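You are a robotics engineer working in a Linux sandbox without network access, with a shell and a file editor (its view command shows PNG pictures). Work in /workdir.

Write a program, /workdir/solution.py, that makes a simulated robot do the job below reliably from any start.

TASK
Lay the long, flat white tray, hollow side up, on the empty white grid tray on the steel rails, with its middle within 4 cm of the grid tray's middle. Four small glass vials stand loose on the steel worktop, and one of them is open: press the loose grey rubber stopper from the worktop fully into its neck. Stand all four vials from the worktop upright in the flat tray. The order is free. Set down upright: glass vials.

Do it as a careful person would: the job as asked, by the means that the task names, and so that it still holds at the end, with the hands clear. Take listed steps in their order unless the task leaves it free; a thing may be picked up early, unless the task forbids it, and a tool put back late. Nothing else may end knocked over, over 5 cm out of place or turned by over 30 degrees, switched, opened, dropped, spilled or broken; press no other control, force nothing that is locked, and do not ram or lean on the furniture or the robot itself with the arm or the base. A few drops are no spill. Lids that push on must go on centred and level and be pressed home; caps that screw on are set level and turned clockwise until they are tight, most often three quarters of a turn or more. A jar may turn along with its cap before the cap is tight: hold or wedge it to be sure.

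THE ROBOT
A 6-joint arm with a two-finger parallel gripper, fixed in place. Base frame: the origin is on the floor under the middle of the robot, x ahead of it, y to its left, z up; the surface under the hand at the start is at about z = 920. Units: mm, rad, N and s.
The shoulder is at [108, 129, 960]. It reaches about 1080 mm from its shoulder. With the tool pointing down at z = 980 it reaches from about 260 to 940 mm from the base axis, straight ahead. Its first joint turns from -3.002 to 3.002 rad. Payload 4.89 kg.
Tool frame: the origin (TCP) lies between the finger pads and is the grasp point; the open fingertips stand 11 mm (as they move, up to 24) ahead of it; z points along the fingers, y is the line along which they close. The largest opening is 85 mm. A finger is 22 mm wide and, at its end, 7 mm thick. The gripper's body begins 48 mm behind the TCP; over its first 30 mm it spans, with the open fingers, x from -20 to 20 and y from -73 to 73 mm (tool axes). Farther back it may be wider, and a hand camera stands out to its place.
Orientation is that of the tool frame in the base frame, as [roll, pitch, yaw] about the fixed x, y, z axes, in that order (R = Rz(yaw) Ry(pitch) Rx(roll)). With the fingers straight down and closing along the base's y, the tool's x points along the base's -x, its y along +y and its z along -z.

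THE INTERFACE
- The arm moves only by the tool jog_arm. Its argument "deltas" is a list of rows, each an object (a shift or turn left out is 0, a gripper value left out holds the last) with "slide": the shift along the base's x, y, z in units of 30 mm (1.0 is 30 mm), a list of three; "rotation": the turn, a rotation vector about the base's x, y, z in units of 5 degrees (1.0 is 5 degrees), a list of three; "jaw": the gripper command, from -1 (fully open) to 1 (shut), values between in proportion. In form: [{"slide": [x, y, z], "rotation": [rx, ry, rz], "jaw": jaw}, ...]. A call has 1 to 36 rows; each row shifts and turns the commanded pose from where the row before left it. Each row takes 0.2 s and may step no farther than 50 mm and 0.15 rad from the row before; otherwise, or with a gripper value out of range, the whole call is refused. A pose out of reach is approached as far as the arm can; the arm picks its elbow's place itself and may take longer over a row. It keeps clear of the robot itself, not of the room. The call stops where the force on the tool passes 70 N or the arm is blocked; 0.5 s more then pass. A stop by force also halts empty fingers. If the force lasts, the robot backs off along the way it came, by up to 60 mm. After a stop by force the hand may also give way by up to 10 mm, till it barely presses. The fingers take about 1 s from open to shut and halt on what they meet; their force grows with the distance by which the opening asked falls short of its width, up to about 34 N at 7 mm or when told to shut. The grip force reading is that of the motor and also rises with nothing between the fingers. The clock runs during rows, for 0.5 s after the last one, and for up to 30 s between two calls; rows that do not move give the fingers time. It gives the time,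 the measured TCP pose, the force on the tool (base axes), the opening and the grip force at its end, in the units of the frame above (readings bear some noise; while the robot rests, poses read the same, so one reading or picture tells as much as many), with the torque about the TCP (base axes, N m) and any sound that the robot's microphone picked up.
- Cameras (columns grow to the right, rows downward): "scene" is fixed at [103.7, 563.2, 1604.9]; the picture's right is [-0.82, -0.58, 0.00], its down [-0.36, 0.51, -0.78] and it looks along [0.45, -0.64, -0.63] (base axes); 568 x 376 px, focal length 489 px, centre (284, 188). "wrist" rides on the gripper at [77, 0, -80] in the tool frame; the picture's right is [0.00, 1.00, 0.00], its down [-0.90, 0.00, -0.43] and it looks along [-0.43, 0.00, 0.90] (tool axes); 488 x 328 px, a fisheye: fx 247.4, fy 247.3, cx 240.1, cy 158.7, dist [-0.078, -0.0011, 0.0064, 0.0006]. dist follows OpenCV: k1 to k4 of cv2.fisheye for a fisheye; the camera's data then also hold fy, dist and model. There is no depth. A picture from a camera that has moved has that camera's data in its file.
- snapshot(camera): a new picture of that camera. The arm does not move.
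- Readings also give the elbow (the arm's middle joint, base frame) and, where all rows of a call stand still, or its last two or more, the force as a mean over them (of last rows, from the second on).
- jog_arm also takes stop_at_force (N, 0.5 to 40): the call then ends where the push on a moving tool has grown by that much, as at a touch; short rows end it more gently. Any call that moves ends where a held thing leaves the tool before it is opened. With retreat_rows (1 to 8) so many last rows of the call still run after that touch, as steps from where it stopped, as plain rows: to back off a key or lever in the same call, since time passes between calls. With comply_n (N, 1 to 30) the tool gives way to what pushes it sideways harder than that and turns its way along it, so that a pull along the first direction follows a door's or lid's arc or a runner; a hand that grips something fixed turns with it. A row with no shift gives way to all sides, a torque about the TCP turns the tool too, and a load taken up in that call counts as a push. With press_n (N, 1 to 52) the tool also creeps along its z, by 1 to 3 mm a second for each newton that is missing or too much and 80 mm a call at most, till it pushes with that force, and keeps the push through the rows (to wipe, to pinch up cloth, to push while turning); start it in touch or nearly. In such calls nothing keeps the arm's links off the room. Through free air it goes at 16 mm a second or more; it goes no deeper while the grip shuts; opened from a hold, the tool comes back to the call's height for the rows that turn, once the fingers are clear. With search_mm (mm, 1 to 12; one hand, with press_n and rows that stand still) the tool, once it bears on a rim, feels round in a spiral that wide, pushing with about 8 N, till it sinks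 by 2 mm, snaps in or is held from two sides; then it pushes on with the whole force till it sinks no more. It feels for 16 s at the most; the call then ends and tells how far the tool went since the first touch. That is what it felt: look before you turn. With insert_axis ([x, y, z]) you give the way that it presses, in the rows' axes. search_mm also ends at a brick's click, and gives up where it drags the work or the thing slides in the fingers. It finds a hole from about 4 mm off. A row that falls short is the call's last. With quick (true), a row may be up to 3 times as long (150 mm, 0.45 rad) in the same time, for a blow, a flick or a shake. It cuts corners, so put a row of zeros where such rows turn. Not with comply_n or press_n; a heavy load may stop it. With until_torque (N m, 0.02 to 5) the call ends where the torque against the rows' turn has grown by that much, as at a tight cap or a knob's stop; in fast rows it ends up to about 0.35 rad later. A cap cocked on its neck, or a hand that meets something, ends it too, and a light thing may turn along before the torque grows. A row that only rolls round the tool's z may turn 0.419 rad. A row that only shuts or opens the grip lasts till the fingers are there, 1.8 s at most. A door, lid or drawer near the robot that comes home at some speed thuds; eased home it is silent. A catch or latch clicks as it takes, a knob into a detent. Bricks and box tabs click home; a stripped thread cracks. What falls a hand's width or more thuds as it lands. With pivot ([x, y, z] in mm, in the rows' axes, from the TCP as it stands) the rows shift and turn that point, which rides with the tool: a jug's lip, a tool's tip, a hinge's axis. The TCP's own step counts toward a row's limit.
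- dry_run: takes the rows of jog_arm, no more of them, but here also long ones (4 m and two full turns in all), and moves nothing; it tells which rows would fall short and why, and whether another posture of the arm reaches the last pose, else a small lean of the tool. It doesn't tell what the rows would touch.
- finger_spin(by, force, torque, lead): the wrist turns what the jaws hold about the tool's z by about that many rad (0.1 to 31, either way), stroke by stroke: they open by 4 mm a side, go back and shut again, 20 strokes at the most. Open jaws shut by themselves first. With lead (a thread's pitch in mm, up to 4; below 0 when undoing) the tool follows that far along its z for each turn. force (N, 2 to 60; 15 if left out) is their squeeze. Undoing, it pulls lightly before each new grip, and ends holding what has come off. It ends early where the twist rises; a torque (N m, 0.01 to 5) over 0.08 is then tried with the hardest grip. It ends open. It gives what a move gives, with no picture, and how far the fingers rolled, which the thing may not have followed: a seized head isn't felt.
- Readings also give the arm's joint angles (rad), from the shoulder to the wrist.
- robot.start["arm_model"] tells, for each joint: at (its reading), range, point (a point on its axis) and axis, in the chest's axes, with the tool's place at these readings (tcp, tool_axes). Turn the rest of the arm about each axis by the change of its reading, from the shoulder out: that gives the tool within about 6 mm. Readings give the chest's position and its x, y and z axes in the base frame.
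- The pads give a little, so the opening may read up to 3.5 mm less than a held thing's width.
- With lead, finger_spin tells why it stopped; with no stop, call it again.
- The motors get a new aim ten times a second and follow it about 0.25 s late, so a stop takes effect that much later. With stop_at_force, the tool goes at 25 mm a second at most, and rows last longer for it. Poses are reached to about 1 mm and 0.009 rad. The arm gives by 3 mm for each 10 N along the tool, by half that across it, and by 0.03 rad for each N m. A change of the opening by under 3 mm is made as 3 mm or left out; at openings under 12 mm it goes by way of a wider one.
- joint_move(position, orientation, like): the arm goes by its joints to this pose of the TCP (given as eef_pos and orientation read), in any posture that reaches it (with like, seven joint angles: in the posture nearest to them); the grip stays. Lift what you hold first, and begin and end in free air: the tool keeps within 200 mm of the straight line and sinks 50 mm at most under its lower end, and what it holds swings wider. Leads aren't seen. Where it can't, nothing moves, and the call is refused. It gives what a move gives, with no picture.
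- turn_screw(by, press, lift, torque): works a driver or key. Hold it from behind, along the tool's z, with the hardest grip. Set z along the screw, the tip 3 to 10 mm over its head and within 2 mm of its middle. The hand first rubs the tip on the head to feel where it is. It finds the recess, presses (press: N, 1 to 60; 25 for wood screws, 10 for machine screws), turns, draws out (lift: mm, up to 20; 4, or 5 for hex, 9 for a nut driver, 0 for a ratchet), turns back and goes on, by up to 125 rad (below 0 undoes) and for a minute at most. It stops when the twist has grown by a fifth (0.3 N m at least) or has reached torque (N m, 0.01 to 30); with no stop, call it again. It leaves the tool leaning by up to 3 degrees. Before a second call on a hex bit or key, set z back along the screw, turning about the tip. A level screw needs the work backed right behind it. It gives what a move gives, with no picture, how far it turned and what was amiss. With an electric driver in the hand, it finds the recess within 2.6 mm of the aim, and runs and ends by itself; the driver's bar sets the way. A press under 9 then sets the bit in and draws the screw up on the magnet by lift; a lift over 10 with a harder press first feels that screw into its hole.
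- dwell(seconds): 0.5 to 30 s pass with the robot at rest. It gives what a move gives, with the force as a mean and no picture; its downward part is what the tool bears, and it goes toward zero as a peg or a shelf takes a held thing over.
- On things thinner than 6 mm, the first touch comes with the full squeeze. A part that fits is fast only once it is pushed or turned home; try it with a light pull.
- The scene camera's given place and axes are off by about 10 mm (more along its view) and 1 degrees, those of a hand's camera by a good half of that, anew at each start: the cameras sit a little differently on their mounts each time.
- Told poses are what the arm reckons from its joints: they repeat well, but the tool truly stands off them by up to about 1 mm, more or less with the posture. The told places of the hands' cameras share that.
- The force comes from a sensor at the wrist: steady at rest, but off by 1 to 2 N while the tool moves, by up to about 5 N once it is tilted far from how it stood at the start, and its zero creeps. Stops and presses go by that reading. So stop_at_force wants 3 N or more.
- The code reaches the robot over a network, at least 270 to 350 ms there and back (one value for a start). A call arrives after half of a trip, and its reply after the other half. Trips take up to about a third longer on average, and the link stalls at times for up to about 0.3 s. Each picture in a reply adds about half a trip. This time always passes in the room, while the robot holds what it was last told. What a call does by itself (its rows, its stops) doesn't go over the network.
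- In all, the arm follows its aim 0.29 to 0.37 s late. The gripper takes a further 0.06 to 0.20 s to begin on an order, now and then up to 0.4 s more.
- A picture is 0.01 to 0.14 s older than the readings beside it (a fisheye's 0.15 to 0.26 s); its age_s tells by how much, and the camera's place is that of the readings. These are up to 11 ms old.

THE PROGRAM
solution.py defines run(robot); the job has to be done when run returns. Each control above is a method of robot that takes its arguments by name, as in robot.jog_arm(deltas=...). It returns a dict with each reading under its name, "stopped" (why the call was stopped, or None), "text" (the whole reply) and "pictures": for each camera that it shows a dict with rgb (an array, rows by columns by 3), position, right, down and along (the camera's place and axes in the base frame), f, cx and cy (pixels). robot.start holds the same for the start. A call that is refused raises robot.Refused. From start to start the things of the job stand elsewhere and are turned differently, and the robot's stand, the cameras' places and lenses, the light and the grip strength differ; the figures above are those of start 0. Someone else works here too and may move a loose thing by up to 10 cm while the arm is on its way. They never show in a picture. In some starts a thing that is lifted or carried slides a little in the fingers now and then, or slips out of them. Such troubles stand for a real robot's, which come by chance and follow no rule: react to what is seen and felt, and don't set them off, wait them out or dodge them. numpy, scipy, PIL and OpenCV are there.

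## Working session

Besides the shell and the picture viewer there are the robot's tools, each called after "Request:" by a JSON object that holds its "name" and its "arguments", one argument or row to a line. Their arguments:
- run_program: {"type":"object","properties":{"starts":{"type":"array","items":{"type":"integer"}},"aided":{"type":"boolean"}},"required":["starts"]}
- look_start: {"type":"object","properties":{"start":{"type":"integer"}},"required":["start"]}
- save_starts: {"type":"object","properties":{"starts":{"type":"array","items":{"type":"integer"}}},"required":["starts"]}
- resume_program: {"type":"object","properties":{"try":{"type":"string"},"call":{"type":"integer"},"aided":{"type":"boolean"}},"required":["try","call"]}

Start 0 reads:
time: 0.0
eef_pos: [558.7, -43.6, 1146.8]
orientation: [-3.142, 0.0, -3.142]
wrist_force: [0.0, 0.0, 0.0]
moment: [0.0, 0.0, 0.0]
gripper_width: 85.2
grip_force: 0.1
joint angles: [-0.358, -0.023, 0.0, 1.583, 1.56, 1.571, -0.358]
elbow: [54.0, 9.9, 1385.0]
chest position: [-0.1, 0.1, 960.1]
chest axes: [[1.0, 0.0, 0.0], [0.0, 1.0, 0.0], [0.0, 0.0, 1.0]]
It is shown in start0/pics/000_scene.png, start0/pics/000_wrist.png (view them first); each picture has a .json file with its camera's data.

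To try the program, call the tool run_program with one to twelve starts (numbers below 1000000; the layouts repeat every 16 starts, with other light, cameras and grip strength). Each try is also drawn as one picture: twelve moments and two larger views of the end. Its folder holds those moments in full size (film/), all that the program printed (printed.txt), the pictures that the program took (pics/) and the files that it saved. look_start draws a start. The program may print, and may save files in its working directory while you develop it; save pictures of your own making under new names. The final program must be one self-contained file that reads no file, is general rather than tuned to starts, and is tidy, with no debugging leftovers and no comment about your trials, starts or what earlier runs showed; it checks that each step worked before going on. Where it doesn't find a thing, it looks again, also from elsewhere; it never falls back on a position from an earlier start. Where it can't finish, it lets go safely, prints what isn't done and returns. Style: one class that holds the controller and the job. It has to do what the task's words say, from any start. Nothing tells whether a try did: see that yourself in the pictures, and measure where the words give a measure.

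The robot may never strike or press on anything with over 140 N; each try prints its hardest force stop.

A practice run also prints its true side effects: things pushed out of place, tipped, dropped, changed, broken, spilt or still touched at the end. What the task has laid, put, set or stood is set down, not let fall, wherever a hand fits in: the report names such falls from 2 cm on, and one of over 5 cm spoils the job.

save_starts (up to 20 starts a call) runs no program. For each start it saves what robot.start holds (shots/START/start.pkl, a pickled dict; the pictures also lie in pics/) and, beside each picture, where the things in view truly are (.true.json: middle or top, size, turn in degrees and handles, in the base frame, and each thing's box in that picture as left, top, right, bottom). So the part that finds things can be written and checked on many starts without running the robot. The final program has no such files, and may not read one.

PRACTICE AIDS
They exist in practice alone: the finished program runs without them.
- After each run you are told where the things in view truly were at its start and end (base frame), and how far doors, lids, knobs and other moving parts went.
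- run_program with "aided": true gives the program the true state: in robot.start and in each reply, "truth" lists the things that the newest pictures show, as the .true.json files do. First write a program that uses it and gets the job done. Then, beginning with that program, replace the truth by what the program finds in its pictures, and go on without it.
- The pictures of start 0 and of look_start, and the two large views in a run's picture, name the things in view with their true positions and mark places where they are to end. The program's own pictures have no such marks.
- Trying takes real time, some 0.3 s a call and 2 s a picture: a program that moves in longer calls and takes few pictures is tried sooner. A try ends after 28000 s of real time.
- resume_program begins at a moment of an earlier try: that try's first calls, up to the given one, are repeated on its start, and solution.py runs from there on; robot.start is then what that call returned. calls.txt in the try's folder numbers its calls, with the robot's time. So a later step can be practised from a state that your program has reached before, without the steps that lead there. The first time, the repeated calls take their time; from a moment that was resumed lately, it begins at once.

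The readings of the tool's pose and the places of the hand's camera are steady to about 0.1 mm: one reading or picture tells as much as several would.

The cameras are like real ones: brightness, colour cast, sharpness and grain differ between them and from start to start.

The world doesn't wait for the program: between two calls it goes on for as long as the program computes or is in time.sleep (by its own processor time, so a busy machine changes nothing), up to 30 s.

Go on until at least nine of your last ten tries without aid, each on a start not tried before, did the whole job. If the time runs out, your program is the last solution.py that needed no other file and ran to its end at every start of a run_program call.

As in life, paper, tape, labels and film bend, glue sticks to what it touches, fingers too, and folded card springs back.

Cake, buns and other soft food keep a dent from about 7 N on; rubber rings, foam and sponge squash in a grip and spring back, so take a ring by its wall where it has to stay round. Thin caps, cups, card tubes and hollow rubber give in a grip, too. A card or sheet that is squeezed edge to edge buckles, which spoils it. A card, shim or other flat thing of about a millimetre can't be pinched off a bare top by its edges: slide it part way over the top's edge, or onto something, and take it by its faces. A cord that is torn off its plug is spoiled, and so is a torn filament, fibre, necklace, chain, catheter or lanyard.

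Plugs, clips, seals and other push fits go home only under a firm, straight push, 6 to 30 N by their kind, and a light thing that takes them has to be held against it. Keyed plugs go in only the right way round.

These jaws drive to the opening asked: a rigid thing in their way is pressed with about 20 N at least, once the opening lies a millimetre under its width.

```bash
cd /workdir; ls -laR . | head -50; cat start0/pics/*.json; nproc; python3 -c "import cv2, scipy, numpy; print(cv2.__version__, scipy.__version__, numpy.__version__)"
```

```text
.:
total 16
drwxr-xr-x  4 agent agent 4096 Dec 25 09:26 .
drwxr-xr-x 22 root  root  4096 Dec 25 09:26 ..
drwxr-xr-x  2 agent agent 4096 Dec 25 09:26 pics
drwxr-xr-x  3 agent agent 4096 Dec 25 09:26 start0

./pics:
total 8
drwxr-xr-x 2 agent agent 4096 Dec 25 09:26 .
drwxr-xr-x 4 agent agent 4096 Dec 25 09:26 ..

./start0:
total 12
drwxr-xr-x 3 agent agent 4096 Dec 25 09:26 .
drwxr-xr-x 4 agent agent 4096 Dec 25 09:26 ..
drwxr-xr-x 2 agent agent 4096 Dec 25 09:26 pics

./start0/pics:
total 648
drwxr-xr-x 2 agent agent   4096 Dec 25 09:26 .
drwxr-xr-x 3 agent agent   4096 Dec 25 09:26 ..
-rw-r--r-- 1 agent agent    197 Jan  1  1970 000_scene.json
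-rw-r--r-- 1 agent agent 389522 Jan  1  1970 000_scene.png
-rw-r--r-- 1 agent agent    269 Jan  1  1970 000_wrist.json
-rw-r--r-- 1 agent agent 252851 Jan  1  1970 000_wrist.png
{"position": [103.7, 563.2, 1604.9], "right": [-0.8177, -0.5757, 0.0], "down": [-0.3611, 0.5128, -0.7789], "along": [0.4484, -0.6369, -0.6272], "f": 489.3, "cx": 284.0, "cy": 188.0, "age_s": 0.096}{"position": [481.3, -43.8, 1226.8], "right": [-0.0008, 1.0, 0.0003], "down": [0.9025, 0.0006, 0.4307], "along": [0.4307, 0.0006, -0.9025], "f": 247.4, "cx": 240.1, "cy": 158.7, "fy": 247.3, "dist": [-0.078, -0.0011, 0.0064, 0.0006], "model": "fisheye", "age_s": 0.244}2
4.12.0 1.16.1 2.3.5
```

View /workdir/start0/pics/000_scene.png

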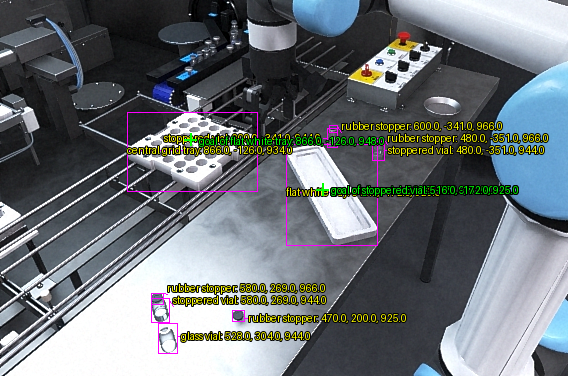

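View /workdir/start0/pics/000_wrist.png

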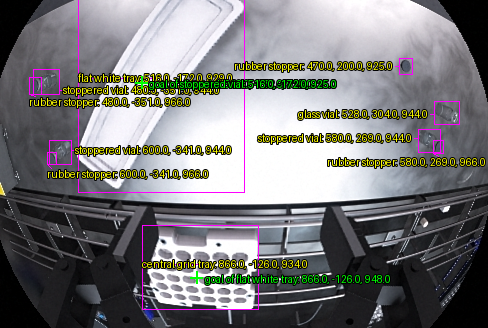

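Request:
{"name": "save_starts", "arguments": {
  "starts": [0,1,2,3,4,5,6,7,8,9,10,11,12,13,14,15]
}}

```text
shots/0: start.pkl, pics/000_scene.true.json, pics/000_wrist.true.json
shots/1: start.pkl, pics/000_scene.true.json, pics/000_wrist.true.json
shots/2: start.pkl, pics/000_scene.true.json, pics/000_wrist.true.json
shots/3: start.pkl, pics/000_scene.true.json, pics/000_wrist.true.json
shots/4: start.pkl, pics/000_scene.true.json, pics/000_wrist.true.json
shots/5: start.pkl, pics/000_scene.true.json, pics/000_wrist.true.json
shots/6: start.pkl, pics/000_scene.true.json, pics/000_wrist.true.json
shots/7: start.pkl, pics/000_scene.true.json, pics/000_wrist.true.json
shots/8: start.pkl, pics/000_scene.true.json, pics/000_wrist.true.json
shots/9: start.pkl, pics/000_scene.true.json, pics/000_wrist.true.json
shots/10: start.pkl, pics/000_scene.true.json, pics/000_wrist.true.json
shots/11: start.pkl, pics/000_scene.true.json, pics/000_wrist.true.json
shots/12: start.pkl, pics/000_scene.true.json, pics/000_wrist.true.json
shots/13: start.pkl, pics/000_scene.true.json, pics/000_wrist.true.json
shots/14: start.pkl, pics/000_scene.true.json, pics/000_wrist.true.json
shots/15: start.pkl, pics/000_scene.true.json, pics/000_wrist.true.json
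```

```bash
cd /workdir; ls -R shots/0; cat shots/0/pics/*.true.json; python3 -c "
import pickle
s=pickle.load(open('shots/0/start.pkl','rb'))
for k,v in s.items():
    if k=='pictures':
        for c,p in v.items(): print(c,{a:(b if a!='rgb' else b.shape) for a,b in p.items()})
    else: print(k,':',v)
"
```

```text
shots/0:
pics
start.pkl

shots/0/pics:
000_scene.json
000_scene.png
000_scene.true.json
000_wrist.json
000_wrist.png
000_wrist.true.json
{"time_s": 0.0, "things": [{"name": "flat white tray", "centre": [516.0, -172.0, 929.0], "size": [322.0, 94.0, 18.0], "yaw": 141.0, "tilt": 0, "foot_top_z": [920.0, 938.0], "box": [286, 144, 377, 245]}, {"name": "central grid tray top", "top": [866.0, -126.0, 948.0], "size": [220.0, 232.0], "yaw": -90.0}, {"name": "glass vial", "centre": [528.0, 304.0, 944.0], "size": [25.0, 25.0, 48.0], "yaw": -124.0, "tilt": 0, "foot_top_z": [920.0, 968.0], "box": [158, 323, 177, 353]}, {"name": "flat tray well", "top": [516.0, -172.0, 925.0], "size": [274.0, 48.0], "yaw": 141.0}, {"name": "stoppered vial", "centre": [600.0, -341.0, 944.0], "size": [25.0, 25.0, 48.0], "yaw": -90.0, "tilt": 0, "foot_top_z": [920.0, 968.0], "box": [327, 128, 337, 147]}, {"name": "stoppered vial", "centre": [480.0, -351.0, 944.0], "size": [25.0, 25.0, 48.0], "yaw": -90.0, "tilt": 0, "foot_top_z": [920.0, 968.0], "box": [372, 141, 384, 160]}, {"name": "stoppered vial", "centre": [580.0, 269.0, 944.0], "size": [25.0, 25.0, 48.0], "yaw": -90.0, "tilt": 0, "foot_top_z": [920.0, 968.0], "box": [151, 298, 169, 322]}, {"name": "rubber stopper", "centre": [470.0, 200.0, 925.0], "size": [19.0, 19.0, 10.0], "yaw": -90.0, "tilt": 0, "foot_top_z": [920.0, 930.0], "box": [232, 310, 244, 321]}, {"name": "rubber stopper", "centre": [600.0, -341.0, 966.0], "size": [19.0,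 19.0, 10.0], "yaw": -90.0, "tilt": 0, "foot_top_z": [961.0, 971.0], "box": [329, 125, 337, 132]}, {"name": "rubber stopper", "centre": [580.0, 269.0, 966.0], "size": [19.0, 19.0, 10.0], "yaw": -90.0, "tilt": 0, "foot_top_z": [961.0, 971.0], "box": [151, 293, 163, 304]}, {"name": "rubber stopper", "centre": [480.0, -351.0, 966.0], "size": [19.0, 19.0, 10.0], "yaw": -90.0, "tilt": 0, "foot_top_z": [961.0, 971.0], "box": [375, 138, 383, 145]}, {"name": "central grid tray", "centre": [866.0, -126.0, 934.0], "size": [220.0, 232.0, 28.0], "yaw": -90.0, "tilt": 0, "foot_top_z": [920.0, 948.0], "box": [127, 112, 257, 191]}]}{"time_s": 0.0, "things": [{"name": "flat white tray", "centre": [516.0, -172.0, 929.0], "size": [322.0, 94.0, 18.0], "yaw": 141.0, "tilt": 0, "foot_top_z": [920.0, 938.0], "box": [78, -32, 244, 192]}, {"name": "central grid tray top", "top": [866.0, -126.0, 948.0], "size": [220.0, 232.0], "yaw": -90.0}, {"name": "glass vial", "centre": [528.0, 304.0, 944.0], "size": [25.0, 25.0, 48.0], "yaw": -124.0, "tilt": 0, "foot_top_z": [920.0, 968.0], "box": [434, 101, 459, 124]}, {"name": "flat tray well", "top": [516.0, -172.0, 925.0], "size": [274.0, 48.0], "yaw": 141.0}, {"name": "stoppered vial", "centre": [600.0, -341.0, 944.0], "size": [25.0, 25.0, 48.0], "yaw": -90.0, "tilt": 0, "foot_top_z": [920.0, 968.0], "box": [49, 140, 71, 164]}, {"name": "stoppered vial", "centre": [480.0, -351.0, 944.0], "size": [25.0, 25.0, 48.0], "yaw": -90.0, "tilt": 0, "foot_top_z": [920.0, 968.0], "box": [33, 69, 59, 94]}, {"name": "stoppered vial", "centre": [580.0, 269.0, 944.0], "size": [25.0, 25.0, 48.0], "yaw": -90.0, "tilt": 0, "foot_top_z": [920.0, 968.0], "box": [418, 129, 440, 152]}, {"name": "rubber stopper", "centre": [470.0, 200.0, 925.0], "size": [19.0, 19.0, 10.0], "yaw":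 -90.0, "tilt": 0, "foot_top_z": [920.0, 930.0], "box": [399, 58, 412, 74]}, {"name": "rubber stopper", "centre": [600.0, -341.0, 966.0], "size": [19.0, 19.0, 10.0], "yaw": -90.0, "tilt": 0, "foot_top_z": [961.0, 971.0], "box": [47, 152, 56, 164]}, {"name": "rubber stopper", "centre": [580.0, 269.0, 966.0], "size": [19.0, 19.0, 10.0], "yaw": -90.0, "tilt": 0, "foot_top_z": [961.0, 971.0], "box": [433, 140, 443, 153]}, {"name": "rubber stopper", "centre": [480.0, -351.0, 966.0], "size": [19.0, 19.0, 10.0], "yaw": -90.0, "tilt": 0, "foot_top_z": [961.0, 971.0], "box": [29, 77, 41, 94]}, {"name": "central grid tray", "centre": [866.0, -126.0, 934.0], "size": [220.0, 232.0, 28.0], "yaw": -90.0, "tilt": 0, "foot_top_z": [920.0, 948.0], "box": [142, 225, 258, 309]}]}stopped : None
text : time: 0.0
eef_pos: [558.7, -43.6, 1146.8]
orientation: [-3.142, 0.0, -3.142]
wrist_force: [0.0, 0.0, 0.0]
moment: [0.0, 0.0, 0.0]
gripper_width: 85.2
grip_force: 0.1
joint angles: [-0.358, -0.023, 0.0, 1.583, 1.56, 1.571, -0.358]
elbow: [54.0, 9.9, 1385.0]
chest position: [-0.1, 0.1, 960.1]
chest axes: [[1.0, 0.0, 0.0], [0.0, 1.0, 0.0], [0.0, 0.0, 1.0]]
time : 0.0
eef_pos : [558.7, -43.6, 1146.8]
orientation : [-3.142, 0.0, -3.142]
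wrist_force : [0.0, 0.0, 0.0]
moment : [0.0, 0.0, 0.0]
gripper_width : 85.2
grip_force : 0.1
joint angles : [-0.358, -0.023, 0.0, 1.583, 1.56, 1.571, -0.358]
elbow : [54.0, 9.9, 1385.0]
chest position : [-0.1, 0.1, 960.1]
chest axes : [[1.0, 0.0, 0.0], [0.0, 1.0, 0.0], [0.0, 0.0, 1.0]]
scene {'position': array([ 103.7,  563.2, 1604.9]), 'right': array([-0.8177, -0.5757,  0.    ]), 'down': array([-0.3611,  0.5128, -0.7789]), 'along': array([ 0.4484, -0.6369, -0.6272]), 'f': 489.3, 'cx': 284.0, 'cy': 188.0, 'age_s': 0.096, 'rgb': (376, 568, 3)}
wrist {'position': array([ 481.3,  -43.8, 1226.8]), 'right': array([-8.e-04,  1.e+00,  3.e-04]), 'down': array([9.025e-01, 6.000e-04, 4.307e-01]), 'along': array([ 4.307e-01,  6.000e-04, -9.025e-01]), 'f': 247.4, 'cx': 240.1, 'cy': 158.7, 'fy': 247.3, 'dist': array([-0.078 , -0.0011,  0.0064,  0.0006]), 'model': 'fisheye', 'age_s': 0.244, 'rgb': (328, 488, 3)}
arm_model : {'at': [-0.35779, -0.02234, 0.0, 1.58319, 1.5612, 1.5708, -0.35779], 'range': [[-2.96706, 2.96706], [-1.65806, 1.95477], [0.0, 0.0], [0.03491, 2.86234], [-1.15192, 4.76475], [-2.96706, 2.96706], [-3.05433, 3.05433]], 'point': [[60.0, 0.0, 0.0], [108.3, 129.3, 0.0], [108.3, 129.3, 0.0], [53.5, 9.9, 424.9], [420.7, -127.4, 428.8], [465.2, -8.4, 428.8], [558.9, -43.4, 328.8]], 'axis': [[0.0, 0.0, 1.0], [0.3502, 0.9367, 0.0], [0.0, 0.0, 0.0], [0.3502, 0.9367, 0.0], [-0.3502, -0.9367, 0.0], [-0.9367, 0.3502, -0.0003], [0.0003, -0.0001, -1.0]], 'slides': [False, False, False, False, False, False, False], 'tcp': [558.9, -43.5, 186.8], 'tool_axes': [[-1.0, 0.0, -0.0003], [0.0, 1.0, -0.0001], [0.0003, -0.0001, -1.0]]}
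```

```bash
cd /workdir; python3 -c "
import json,pickle
for i in range(16):
    s=pickle.load(open(f'shots/{i}/start.pkl','rb'))
    print('==',i,s['eef_pos'],s['orientation'],s['joint angles'],s['chest position'], s['scene']['position'], s['scene']['f'], s['wrist']['f'], s['wrist']['cx'], s['wrist']['cy'], s['wrist']['rgb'].shape)
    seen=set()
    for c in ['scene','wrist']:
        for t in json.load(open(f'shots/{i}/pics/000_{c}.true.json'))['things']:
            key=(t['name'],tuple(t.get('centre',t.get('top'))))
            if key in seen: continue
            seen.add(key)
            if t['name']=='rubber stopper' and t['foot_top_z'][0]>t.get('x',0)+0 and t['centre'][2]>s['eef_pos'][2]-200: continue
            print('  ',c[0],t['name'],t.get('centre',t.get('top')),t['size'],t['yaw'],t.get('tilt'),t.get('foot_top_z'))
"
python3 -c "
import cv2,numpy as np
for c in ['scene','wrist']:
  for k in range(2):
    ims=[cv2.imread(f'/workdir/shots/{i}/pics/000_{c}.png') for i in range(8*k,8*k+8)]
    ims.append(np.zeros_like(ims[0]))
    cv2.imwrite(f'/tmp/m_{c}{k}.png',np.vstack([np.hstack(ims[3*r:3*r+3]) for r in range(3)]))
"
```

```text
Traceback (most recent call last):
  File "<string>", line 5, in <module>
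    print('==',i,s['eef_pos'],s['orientation'],s['joint angles'],s['chest position'], s['scene']['position'], s['scene']['f'], s['wrist']['f'], s['wrist']['cx'], s['wrist']['cy'], s['wrist']['rgb'].shape)
                                                                                      ~^^^^^^^^^
KeyError: 'scene'
```

View /tmp/m_scene0.png

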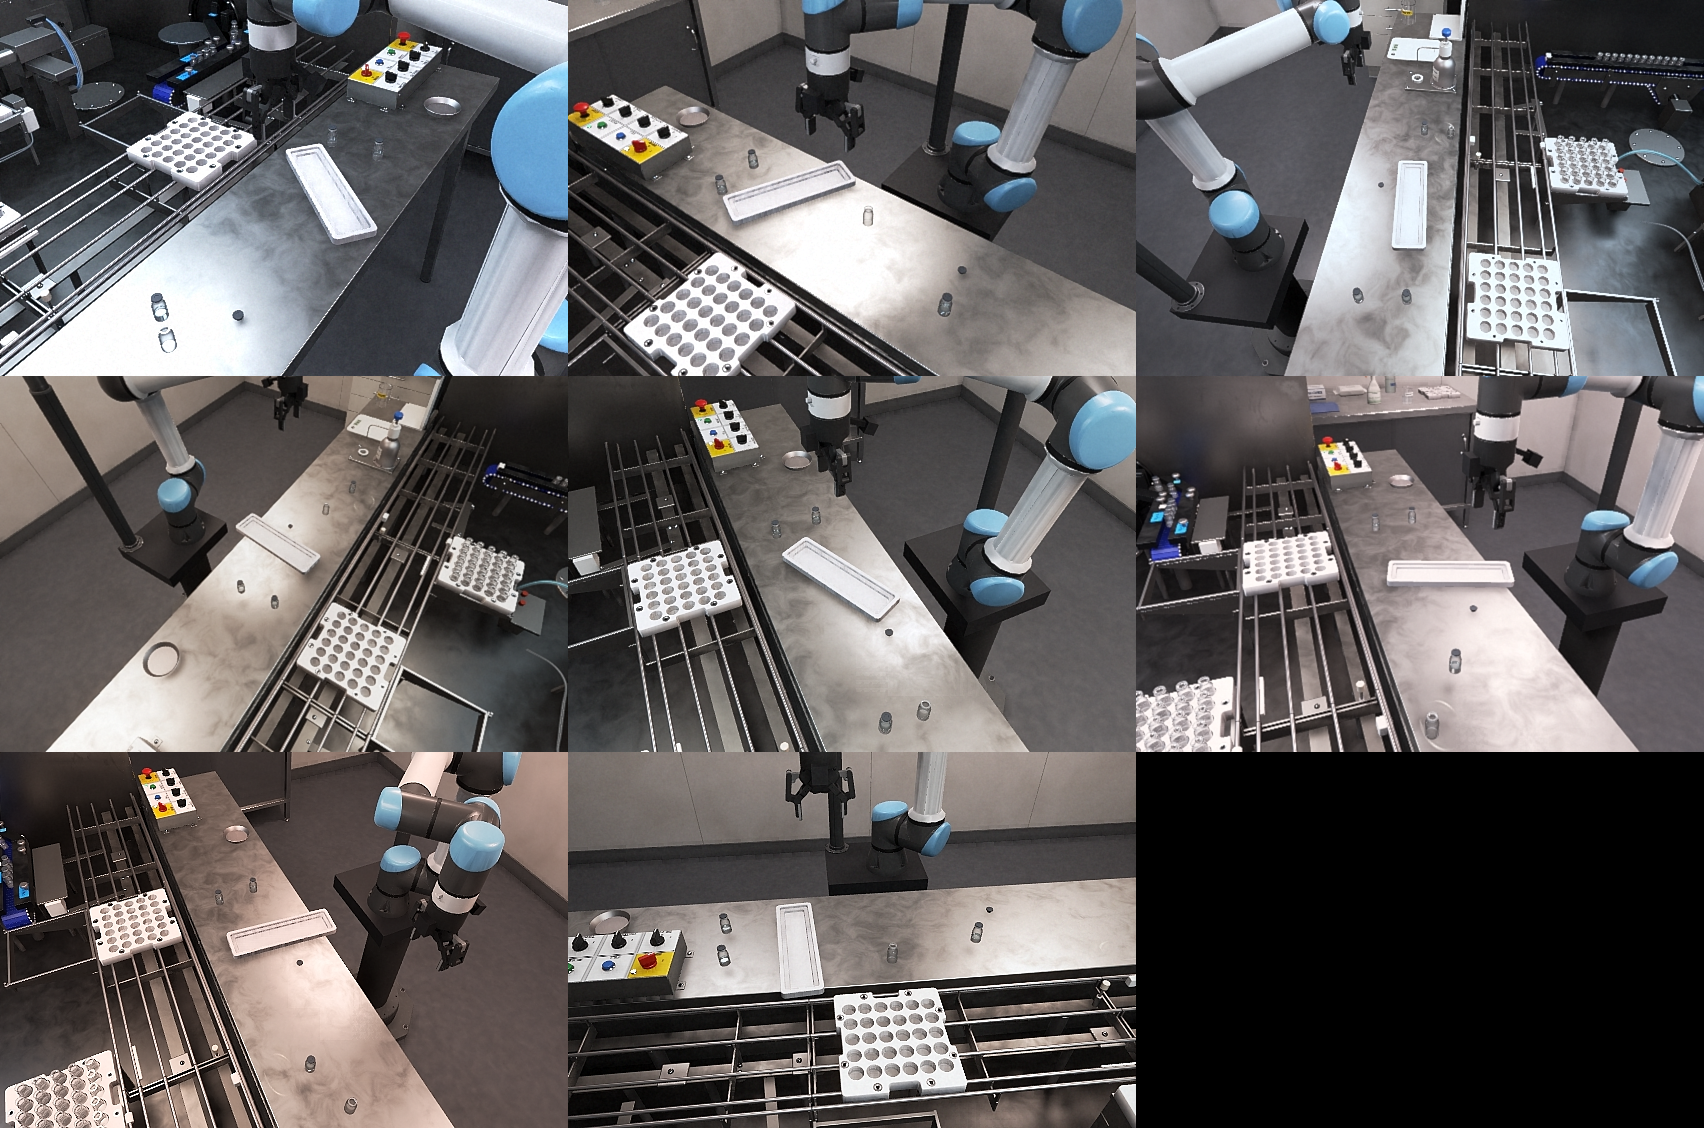

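View /tmp/m_wrist0.png

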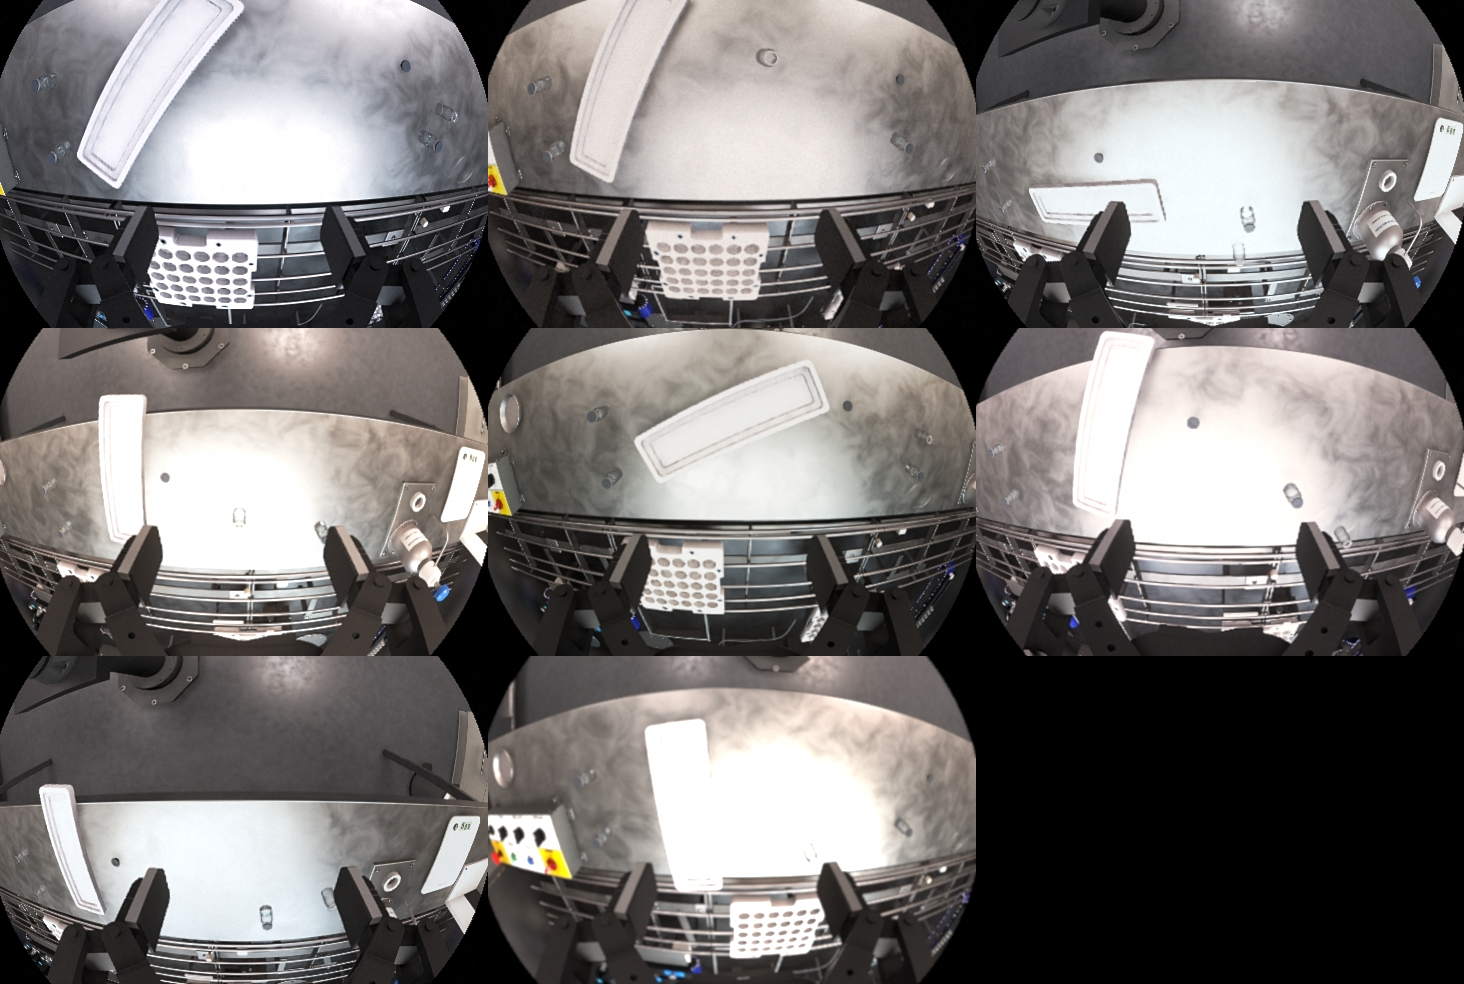

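```bash
cd /workdir; python3 -c "
import json,pickle
for i in range(16):
    s=pickle.load(open(f'shots/{i}/start.pkl','rb'))
    P=s['pictures'] if 'pictures' in s else s
    if i==0: print(s.keys())
    print('==',i,s['eef_pos'],s['orientation'],s['joint angles'],s['chest position'], P['scene']['position'], P['scene']['f'], P['wrist']['f'], P['wrist']['cx'], P['wrist']['cy'], P['wrist']['rgb'].shape)
    seen=set()
    for c in ['scene','wrist']:
        for t in json.load(open(f'shots/{i}/pics/000_{c}.true.json'))['things']:
            key=(t['name'],tuple(t.get('centre',t.get('top'))))
            if key in seen: continue
            seen.add(key)
            if 'top' in t: continue
            if t['name']=='rubber stopper' and t['foot_top_z'][0]>950: continue
            print('  ',c[0],t['name'],t.get('centre',t.get('top')),t['size'],t['yaw'],t.get('tilt'),t.get('foot_top_z'))
"

```

```text
dict_keys(['stopped', 'text', 'time', 'eef_pos', 'orientation', 'wrist_force', 'moment', 'gripper_width', 'grip_force', 'joint angles', 'elbow', 'chest position', 'chest axes', 'pictures', 'arm_model'])
== 0 [558.7, -43.6, 1146.8] [-3.142, 0.0, -3.142] [-0.358, -0.023, 0.0, 1.583, 1.56, 1.571, -0.358] [-0.1, 0.1, 960.1] [ 103.7  563.2 1604.9] 489.3 247.4 240.1 158.7 (328, 488, 3)
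   s flat white tray [516.0, -172.0, 929.0] [322.0, 94.0, 18.0] 141.0 0 [920.0, 938.0]
   s glass vial [528.0, 304.0, 944.0] [25.0, 25.0, 48.0] -124.0 0 [920.0, 968.0]
   s stoppered vial [600.0, -341.0, 944.0] [25.0, 25.0, 48.0] -90.0 0 [920.0, 968.0]
   s stoppered vial [480.0, -351.0, 944.0] [25.0, 25.0, 48.0] -90.0 0 [920.0, 968.0]
   s stoppered vial [580.0, 269.0, 944.0] [25.0, 25.0, 48.0] -90.0 0 [920.0, 968.0]
   s rubber stopper [470.0, 200.0, 925.0] [19.0, 19.0, 10.0] -90.0 0 [920.0, 930.0]
   s central grid tray [866.0, -126.0, 934.0] [220.0, 232.0, 28.0] -90.0 0 [920.0, 948.0]
== 1 [488.5, -144.8, 1184.4] [-3.141, 0.0, -3.141] [-0.627, -0.136, 0.0, 1.59, 1.456, 1.571, -0.627] [-0.1, -0.0, 960.0] [1058.4  317.  1696.9] 474.0 247.4 240.1 158.7 (328, 488, 3)
   s flat white tray [450.0, -304.0, 929.0] [322.0, 94.0, 18.0] 153.0 0 [920.0, 938.0]
   s glass vial [420.0, -92.0, 944.0] [25.0, 25.0, 48.0] 95.0 0 [920.0, 968.0]
   s stoppered vial [550.0, -444.0, 944.0] [25.0, 25.0, 48.0] -90.0 0 [920.0, 968.0]
   s stoppered vial [430.0, -454.0, 944.0] [25.0, 25.0, 48.0] -90.0 0 [920.0, 968.0]
   s stoppered vial [530.0, 166.0, 944.0] [25.0, 25.0, 48.0] -90.0 0 [920.0, 968.0]
   s rubber stopper [420.0, 150.0, 925.0] [19.0, 19.0, 10.0] -90.0 0 [920.0, 930.0]
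   s central grid tray [816.0, -176.0, 934.0] [220.0, 232.0, 28.0] -90.0 0 [920.0, 948.0]
== 2 [331.7, 398.2, 1194.4] [-3.141, 0.0, 3.141] [0.691, -0.059, 0.0, 1.497, 1.436, 1.571, 0.689] [0.1, 0.0, 960.0] [ 619.  -497.1 1803.1] 361.0 247.4 240.1 158.7 (328, 488, 3)
   s flat white tray [522.0, 144.0, 929.0] [322.0, 94.0, 18.0] 95.0 0 [920.0, 938.0]
   s glass vial [623.0, 445.0, 944.0] [25.0, 25.0, 48.0] 124.0 0 [920.0, 968.0]
   s stoppered vial [550.0, -155.0, 944.0] [25.0, 25.0, 48.0] -90.0 0 [920.0, 968.0]
   s stoppered vial [430.0, -165.0, 944.0] [25.0, 25.0, 48.0] -90.0 0 [920.0, 968.0]
   s stoppered vial [530.0, 455.0, 944.0] [25.0, 25.0, 48.0] -90.0 0 [920.0, 968.0]
   s rubber stopper [420.0, 200.0, 925.0] [19.0, 19.0, 10.0] -90.0 0 [920.0, 930.0]Traceback (most recent call last):
  File "<string>", line 16, in <module>
    print('  ',c[0],t['name'],t.get('centre',t.get('top')),t['size'],t['yaw'],t.get('tilt'),t.get('foot_top_z'))
                                                           ~^^^^^^^^
KeyError: 'size'
```

View /tmp/m_scene1.png

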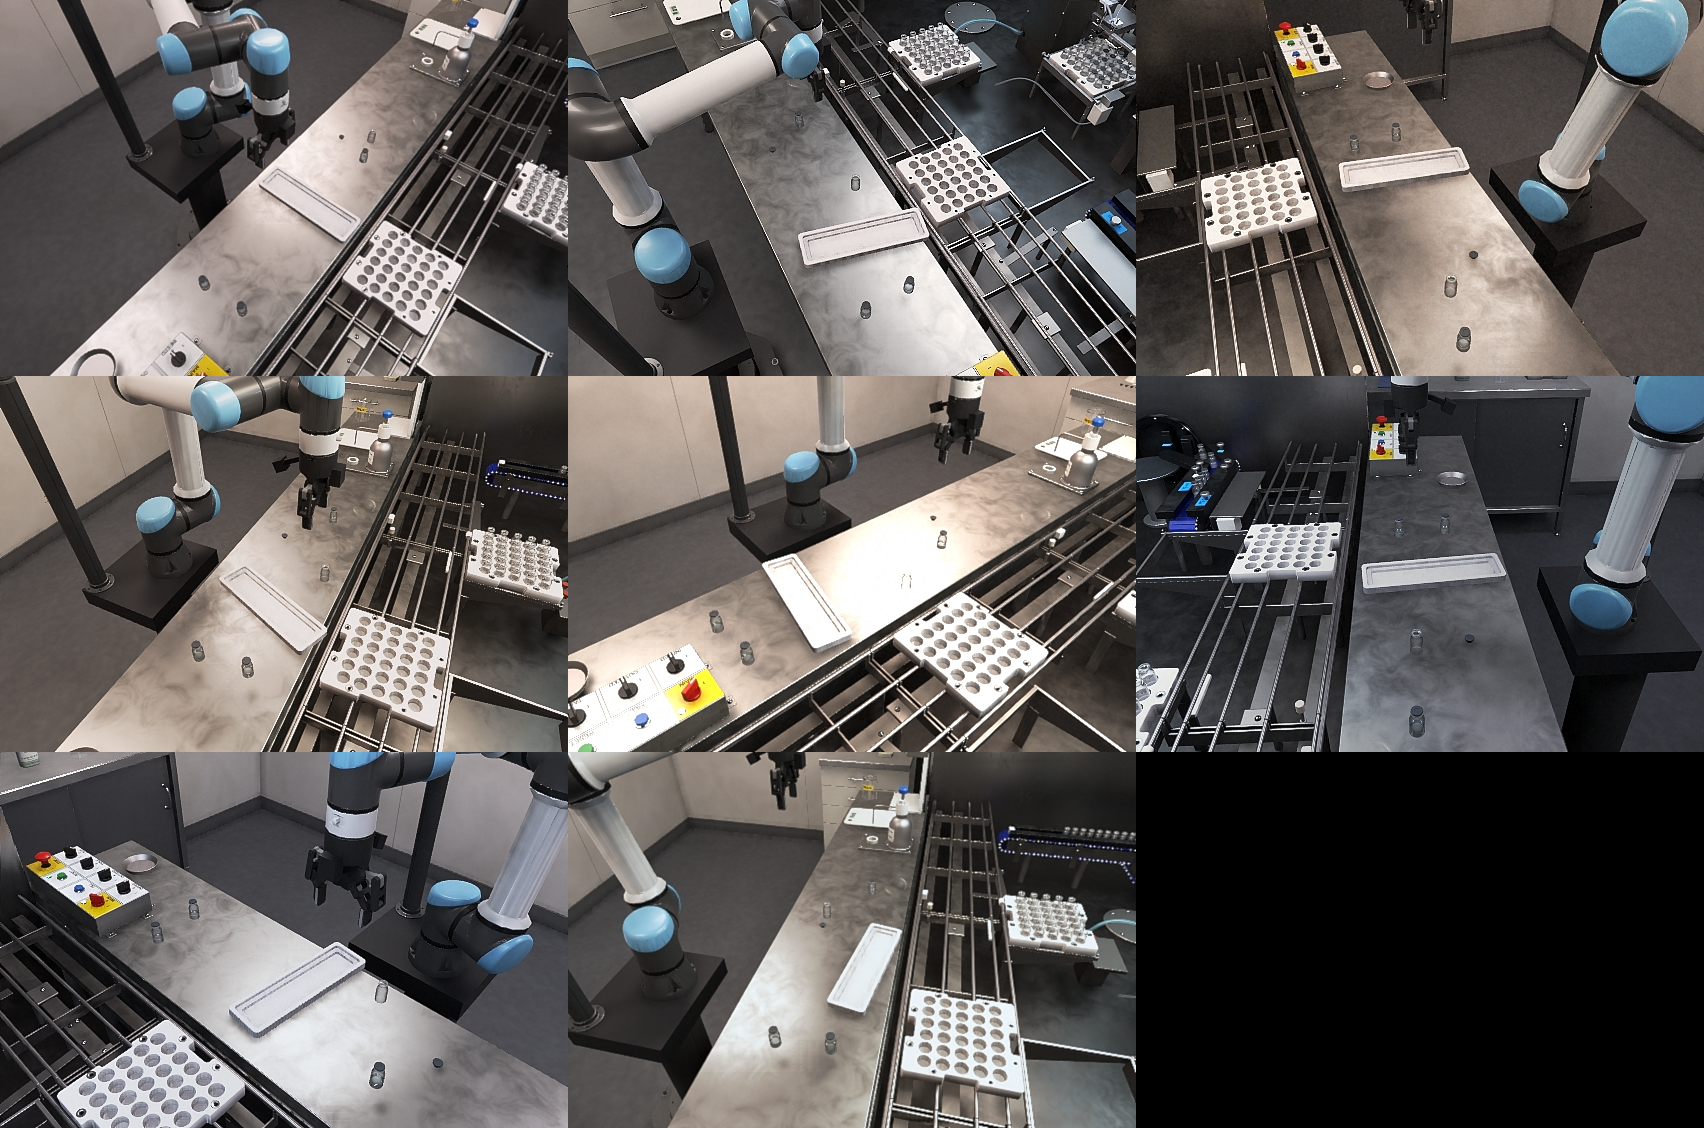

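View /tmp/m_wrist1.png

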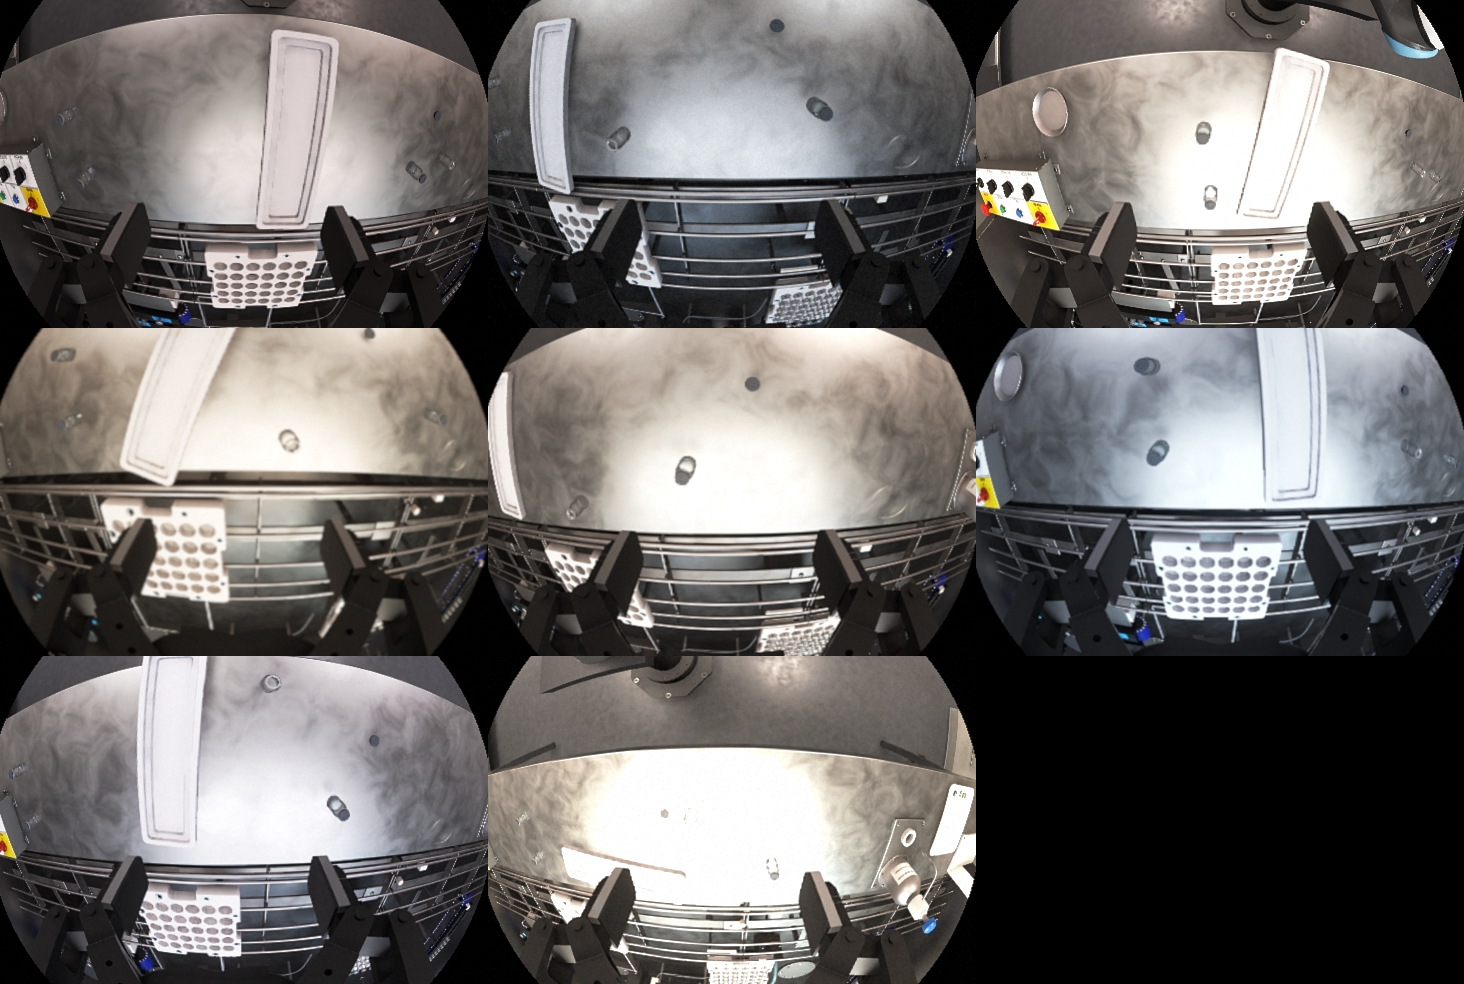

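```bash
cd /workdir; python3 -c "
import json,pickle
for i in range(16):
    s=pickle.load(open(f'shots/{i}/start.pkl','rb'))
    P=s['pictures'] if 'pictures' in s else s
    print('==',i,s['eef_pos'],s['joint angles'],s['chest position'], P['scene']['position'], P['scene']['f'], P['wrist']['f'], P['wrist']['position'])
    seen=set()
    for c in ['scene','wrist']:
        for t in json.load(open(f'shots/{i}/pics/000_{c}.true.json'))['things']:
            key=(t['name'],tuple(t.get('centre',t.get('top',[]))))
            if key in seen: continue
            seen.add(key)
            if 'top' in t: continue
            if 'size' not in t: print('   ??',t); continue
            if t['name']=='rubber stopper' and t['foot_top_z'][0]>950: continue
            print('  ',c[0],t['name'][:9],t.get('centre',t.get('top')),t['size'] if 'tray' in t['name'] else '',t['yaw'] if 'tray' in t['name'] else '',t.get('tilt'))
"

```

```text
== 0 [558.7, -43.6, 1146.8] [-0.358, -0.023, 0.0, 1.583, 1.56, 1.571, -0.358] [-0.1, 0.1, 960.1] [ 103.7  563.2 1604.9] 489.3 247.4 [ 481.3  -43.8 1226.8]
   s flat whit [516.0, -172.0, 929.0] [322.0, 94.0, 18.0] 141.0 0
   s glass via [528.0, 304.0, 944.0]   0
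   s stoppered [600.0, -341.0, 944.0]   0
   s stoppered [480.0, -351.0, 944.0]   0
   s stoppered [580.0, 269.0, 944.0]   0
   s rubber st [470.0, 200.0, 925.0]   0
   s central g [866.0, -126.0, 934.0] [220.0, 232.0, 28.0] -90.0 0
== 1 [488.5, -144.8, 1184.4] [-0.627, -0.136, 0.0, 1.59, 1.456, 1.571, -0.627] [-0.1, -0.0, 960.0] [1058.4  317.  1696.9] 474.0 247.4 [ 411.5 -144.2 1264.3]
   s flat whit [450.0, -304.0, 929.0] [322.0, 94.0, 18.0] 153.0 0
   s glass via [420.0, -92.0, 944.0]   0
   s stoppered [550.0, -444.0, 944.0]   0
   s stoppered [430.0, -454.0, 944.0]   0
   s stoppered [530.0, 166.0, 944.0]   0
   s rubber st [420.0, 150.0, 925.0]   0
   s central g [816.0, -176.0, 934.0] [220.0, 232.0, 28.0] -90.0 0
== 2 [331.7, 398.2, 1194.4] [0.691, -0.059, 0.0, 1.497, 1.436, 1.571, 0.689] [0.1, 0.0, 960.0] [ 619.  -497.1 1803.1] 361.0 247.4 [ 255.5  398.6 1274.4]
   s flat whit [522.0, 144.0, 929.0] [322.0, 94.0, 18.0] 95.0 0
   s glass via [623.0, 445.0, 944.0]   0
   s stoppered [550.0, -155.0, 944.0]   0
   s stoppered [430.0, -165.0, 944.0]   0
   s stoppered [530.0, 455.0, 944.0]   0
   s rubber st [420.0, 200.0, 925.0]   0
   ?? {'name': 'doser plunger', 'centre': [575.0, 750.0, 1138.0], 'handles': [[575.0, 750.0, 1151.0]], 'moves': 'slides', 'axis': [0.0, 0.0, -1.0], 'now': -0.0, 'shut_open': [0.0, 20.0], 'box': [305, 28, 315, 42]}
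== 3 [374.7, 291.4, 1241.8] [0.429, -0.168, 0.0, 1.468, 1.302, 1.571, 0.429] [-0.2, -0.1, 960.0] [ 871.9 -545.4 1803.6] 319.8 247.4 [ 297.1  291.1 1321.6]
   s flat whit [469.0, 57.0, 929.0] [322.0, 94.0, 18.0] -8.0 0
   s glass via [546.0, 286.0, 944.0]   0
   s stoppered [600.0, -158.0, 944.0]   0
   s stoppered [480.0, -168.0, 944.0]   0
   s stoppered [580.0, 452.0, 944.0]   0
   s rubber st [470.0, 150.0, 925.0]   0
== 4 [471.1, -52.5, 1231.5] [-0.456, -0.208, 0.0, 1.527, 1.319, 1.571, -0.456] [0.0, -0.0, 960.2] [ 759.1  659.9 1779.8] 461.4 247.4 [ 394.5  -52.5 1311.6]
   s flat whit [457.0, -52.0, 929.0] [322.0, 94.0, 18.0] -65.0 0
   s glass via [449.0, 350.0, 944.0]   0
   s stoppered [550.0, -267.0, 944.0]   0
   s stoppered [430.0, -277.0, 944.0]   0
   s stoppered [530.0, 343.0, 944.0]   0
   s rubber st [420.0, 150.0, 925.0]   0
== 5 [527.7, 187.7, 1199.6] [0.112, -0.005, 0.0, 1.433, 1.428, 1.571, 0.113] [0.1, -0.1, 959.9] [ 891.5  868.3 1582.4] 438.2 247.4 [ 450.4  187.3 1279.3]
   s flat whit [523.0, 2.0, 929.0] [322.0, 94.0, 18.0] -18.0 0
   s glass via [722.0, 433.0, 944.0]   0
   s stoppered [650.0, -301.0, 944.0]   0
   s stoppered [530.0, -311.0, 944.0]   0
   s stoppered [630.0, 309.0, 944.0]   0
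   s rubber st [520.0, 150.0, 925.0]   0
   ?? {'name': 'lane stop peg', 'centre': [820.0, 305.0, 928.0], 'handles': [[820.0, 305.0, 936.0]], 'moves': 'slides', 'axis': [0.0, 0.0, -1.0], 'now': 0.0, 'shut_open': [0.0, 25.0], 'box': [220, 305, 229, 324]}
== 6 [342.2, 442.4, 1176.7] [0.745, 0.04, 0.0, 1.443, 1.484, 1.571, 0.747] [-0.2, -0.1, 960.0] [ 864.6  822.  1875.9] 407.3 247.4 [ 264.9  442.3 1256.9]
   s flat whit [521.0, 78.0, 929.0] [322.0, 94.0, 18.0] 175.0 0
   s glass via [591.0, 605.0, 944.0]   0
   s stoppered [650.0, -125.0, 944.0]   0
   s stoppered [530.0, -135.0, 944.0]   0
   s stoppered [630.0, 485.0, 944.0]   0
   s rubber st [520.0, 200.0, 925.0]   0
== 7 [509.5, -234.0, 1217.8] [-0.747, 0.009, 0.0, 1.37, 1.379, 1.571, -0.747] [0.2, 0.3, 959.9] [1434.3 -255.3 1643.9] 440.3 247.4 [ 433.  -234.5 1297.7]
   s flat whit [613.0, -311.0, 929.0] [322.0, 94.0, 18.0] -176.0 0
   s glass via [681.0, -90.0, 944.0]   0
   s stoppered [650.0, -482.0, 944.0]   0
   s stoppered [530.0, -492.0, 944.0]   0
   s stoppered [630.0, 128.0, 944.0]   0
== 8 [527.9, -120.0, 1183.3] [-0.532, -0.061, 0.0, 1.527, 1.466, 1.571, -0.532] [0.0, -0.1, 959.9] [ 923.1 -562.2 1849.3] 375.8 247.4 [ 450.7 -119.1 1263.2]
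   s flat whit [587.0, -39.0, 929.0] [322.0, 94.0, 18.0] 178.0 0
   s glass via [605.0, 301.0, 944.0]   0
   s stoppered [650.0, -401.0, 944.0]   0
   s stoppered [530.0, -411.0, 944.0]   0
   s stoppered [630.0, 209.0, 944.0]   0
== 9 [528.3, 186.9, 1176.0] [0.112, -0.01, 0.0, 1.496, 1.485, 1.571, 0.112] [0.0, -0.0, 959.9] [ 187.3 -720.7 2035.8] 516.5 247.4 [ 451.4  187.4 1256.4]
   s flat whit [519.0, -128.0, 929.0] [322.0, 94.0, 18.0] -12.0 0
   s glass via [574.0, 26.0, 944.0]   0
   s stoppered [550.0, -300.0, 944.0]   0
   s stoppered [430.0, -310.0, 944.0]   0
   s stoppered [530.0, 310.0, 944.0]   0
   s rubber st [420.0, 250.0, 925.0]   0
   ?? {'name': 'lane stop peg', 'centre': [720.0, 405.0, 928.0], 'handles': [[720.0, 405.0, 936.0]], 'moves': 'slides', 'axis': [0.0, 0.0, -1.0], 'now': 0.0, 'shut_open': [0.0, 25.0], 'box': [272, 80, 277, 92]}
== 10 [373.0, -273.2, 1230.2] [-1.045, -0.204, 0.0, 1.529, 1.323, 1.571, -1.045] [0.1, -0.0, 960.1] [ 773.9  686.1 1707.6] 467.7 247.4 [ 295.9 -273.6 1310.1]
   s flat whit [457.0, -163.0, 929.0] [322.0, 94.0, 18.0] 170.0 0
   s glass via [503.0, 213.0, 944.0]   0
   s stoppered [550.0, -285.0, 944.0]   0
   s stoppered [430.0, -295.0, 944.0]   0
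   s stoppered [530.0, 325.0, 944.0]   0
   s steel dis [380.0, -595.0, 929.0]   0
== 11 [584.2, -39.5, 1175.6] [-0.332, 0.042, 0.0, 1.445, 1.487, 1.571, -0.333] [0.1, 0.0, 959.9] [ 818.5 -694.8 1643.3] 370.0 247.4 [ 507.3  -39.  1255.6]
   s flat whit [506.0, -126.0, 929.0] [322.0, 94.0, 18.0] 157.0 0
   s glass via [599.0, 25.0, 944.0]   0
   s stoppered [550.0, -318.0, 944.0]   0
   s stoppered [430.0, -328.0, 944.0]   0
   s stoppered [530.0, 292.0, 944.0]   0
   s rubber st [420.0, 150.0, 925.0]   0
   s central g [816.0, -176.0, 934.0] [220.0, 232.0, 28.0] -90.0 0
   ?? {'name': 'lane stop peg', 'centre': [720.0, 305.0, 928.0], 'handles': [[720.0, 305.0, 936.0]], 'moves': 'slides', 'axis': [0.0, 0.0, -1.0], 'now': 0.0, 'shut_open': [0.0, 25.0], 'box': [389, 151, 395, 164]}
== 12 [534.4, 168.1, 1163.3] [0.072, -0.014, 0.0, 1.532, 1.517, 1.571, 0.072] [-0.1, -0.0, 960.0] [1155.6 -684.7 1616.5] 428.2 247.4 [ 457.5  168.8 1243.5]
   s flat whit [520.0, -307.0, 929.0] [322.0, 94.0, 18.0] 170.0 0
   s glass via [641.0, -85.0, 944.0]   0
   s stoppered [600.0, -497.0, 944.0]   0
   s stoppered [480.0, -507.0, 944.0]   0
   s stoppered [580.0, 113.0, 944.0]   0
   s rubber st [470.0, 200.0, 925.0]   0
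   ?? {'name': 'lane stop peg', 'centre': [770.0, 355.0, 928.0], 'handles': [[770.0, 355.0, 936.0]], 'moves': 'slides', 'axis': [0.0, 0.0, -1.0], 'now': 0.0, 'shut_open': [0.0, 25.0], 'box': [479, 163, 488, 177]}
== 13 [519.7, -126.7, 1177.2] [-0.553, -0.077, 0.0, 1.559, 1.48, 1.571, -0.553] [0.0, -0.0, 960.0] [ 542.9  895.5 1572.2] 496.6 247.4 [ 443.  -126.4 1257. ]
   s flat whit [475.0, -21.0, 929.0] [322.0, 94.0, 18.0] -174.0 0
   s glass via [523.0, 223.0, 944.0]   0
   s stoppered [550.0, -207.0, 944.0]   0
   s stoppered [430.0, -217.0, 944.0]   0
   s stoppered [530.0, 403.0, 944.0]   0
   s central g [816.0, -126.0, 934.0] [220.0, 232.0, 28.0] -90.0 0
   s rubber st [420.0, 200.0, 925.0]   0
== 14 [508.4, -21.1, 1187.8] [-0.351, -0.143, 0.0, 1.588, 1.445, 1.571, -0.351] [-0.1, -0.1, 960.0] [1084.1  365.5 1665.3] 500.3 247.4 [ 431.8  -21.7 1267.6]
   s flat whit [490.0, -117.0, 929.0] [322.0, 94.0, 18.0] 174.0 0
   s glass via [400.0, 28.0, 944.0]   0
   s stoppered [600.0, -471.0, 944.0]   0
   s stoppered [480.0, -481.0, 944.0]   0
   s stoppered [580.0, 139.0, 944.0]   0
   s rubber st [470.0, 200.0, 925.0]   0
== 15 [357.4, 312.0, 1248.3] [0.494, -0.157, 0.0, 1.443, 1.288, 1.571, 0.494] [0.1, -0.0, 960.0] [ 753.3 -675.5 1648.3] 395.8 247.4 [ 281.2  312.3 1328. ]
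   s flat whit [630.0, 62.0, 929.0] [322.0, 94.0, 18.0] -99.0 0
   s glass via [470.0, 251.0, 944.0]   0
   s stoppered [600.0, -204.0, 944.0]   0
   s stoppered [480.0, -214.0, 944.0]   0
   s stoppered [580.0, 406.0, 944.0]   0
   s rubber st [470.0, 200.0, 925.0]   0
```

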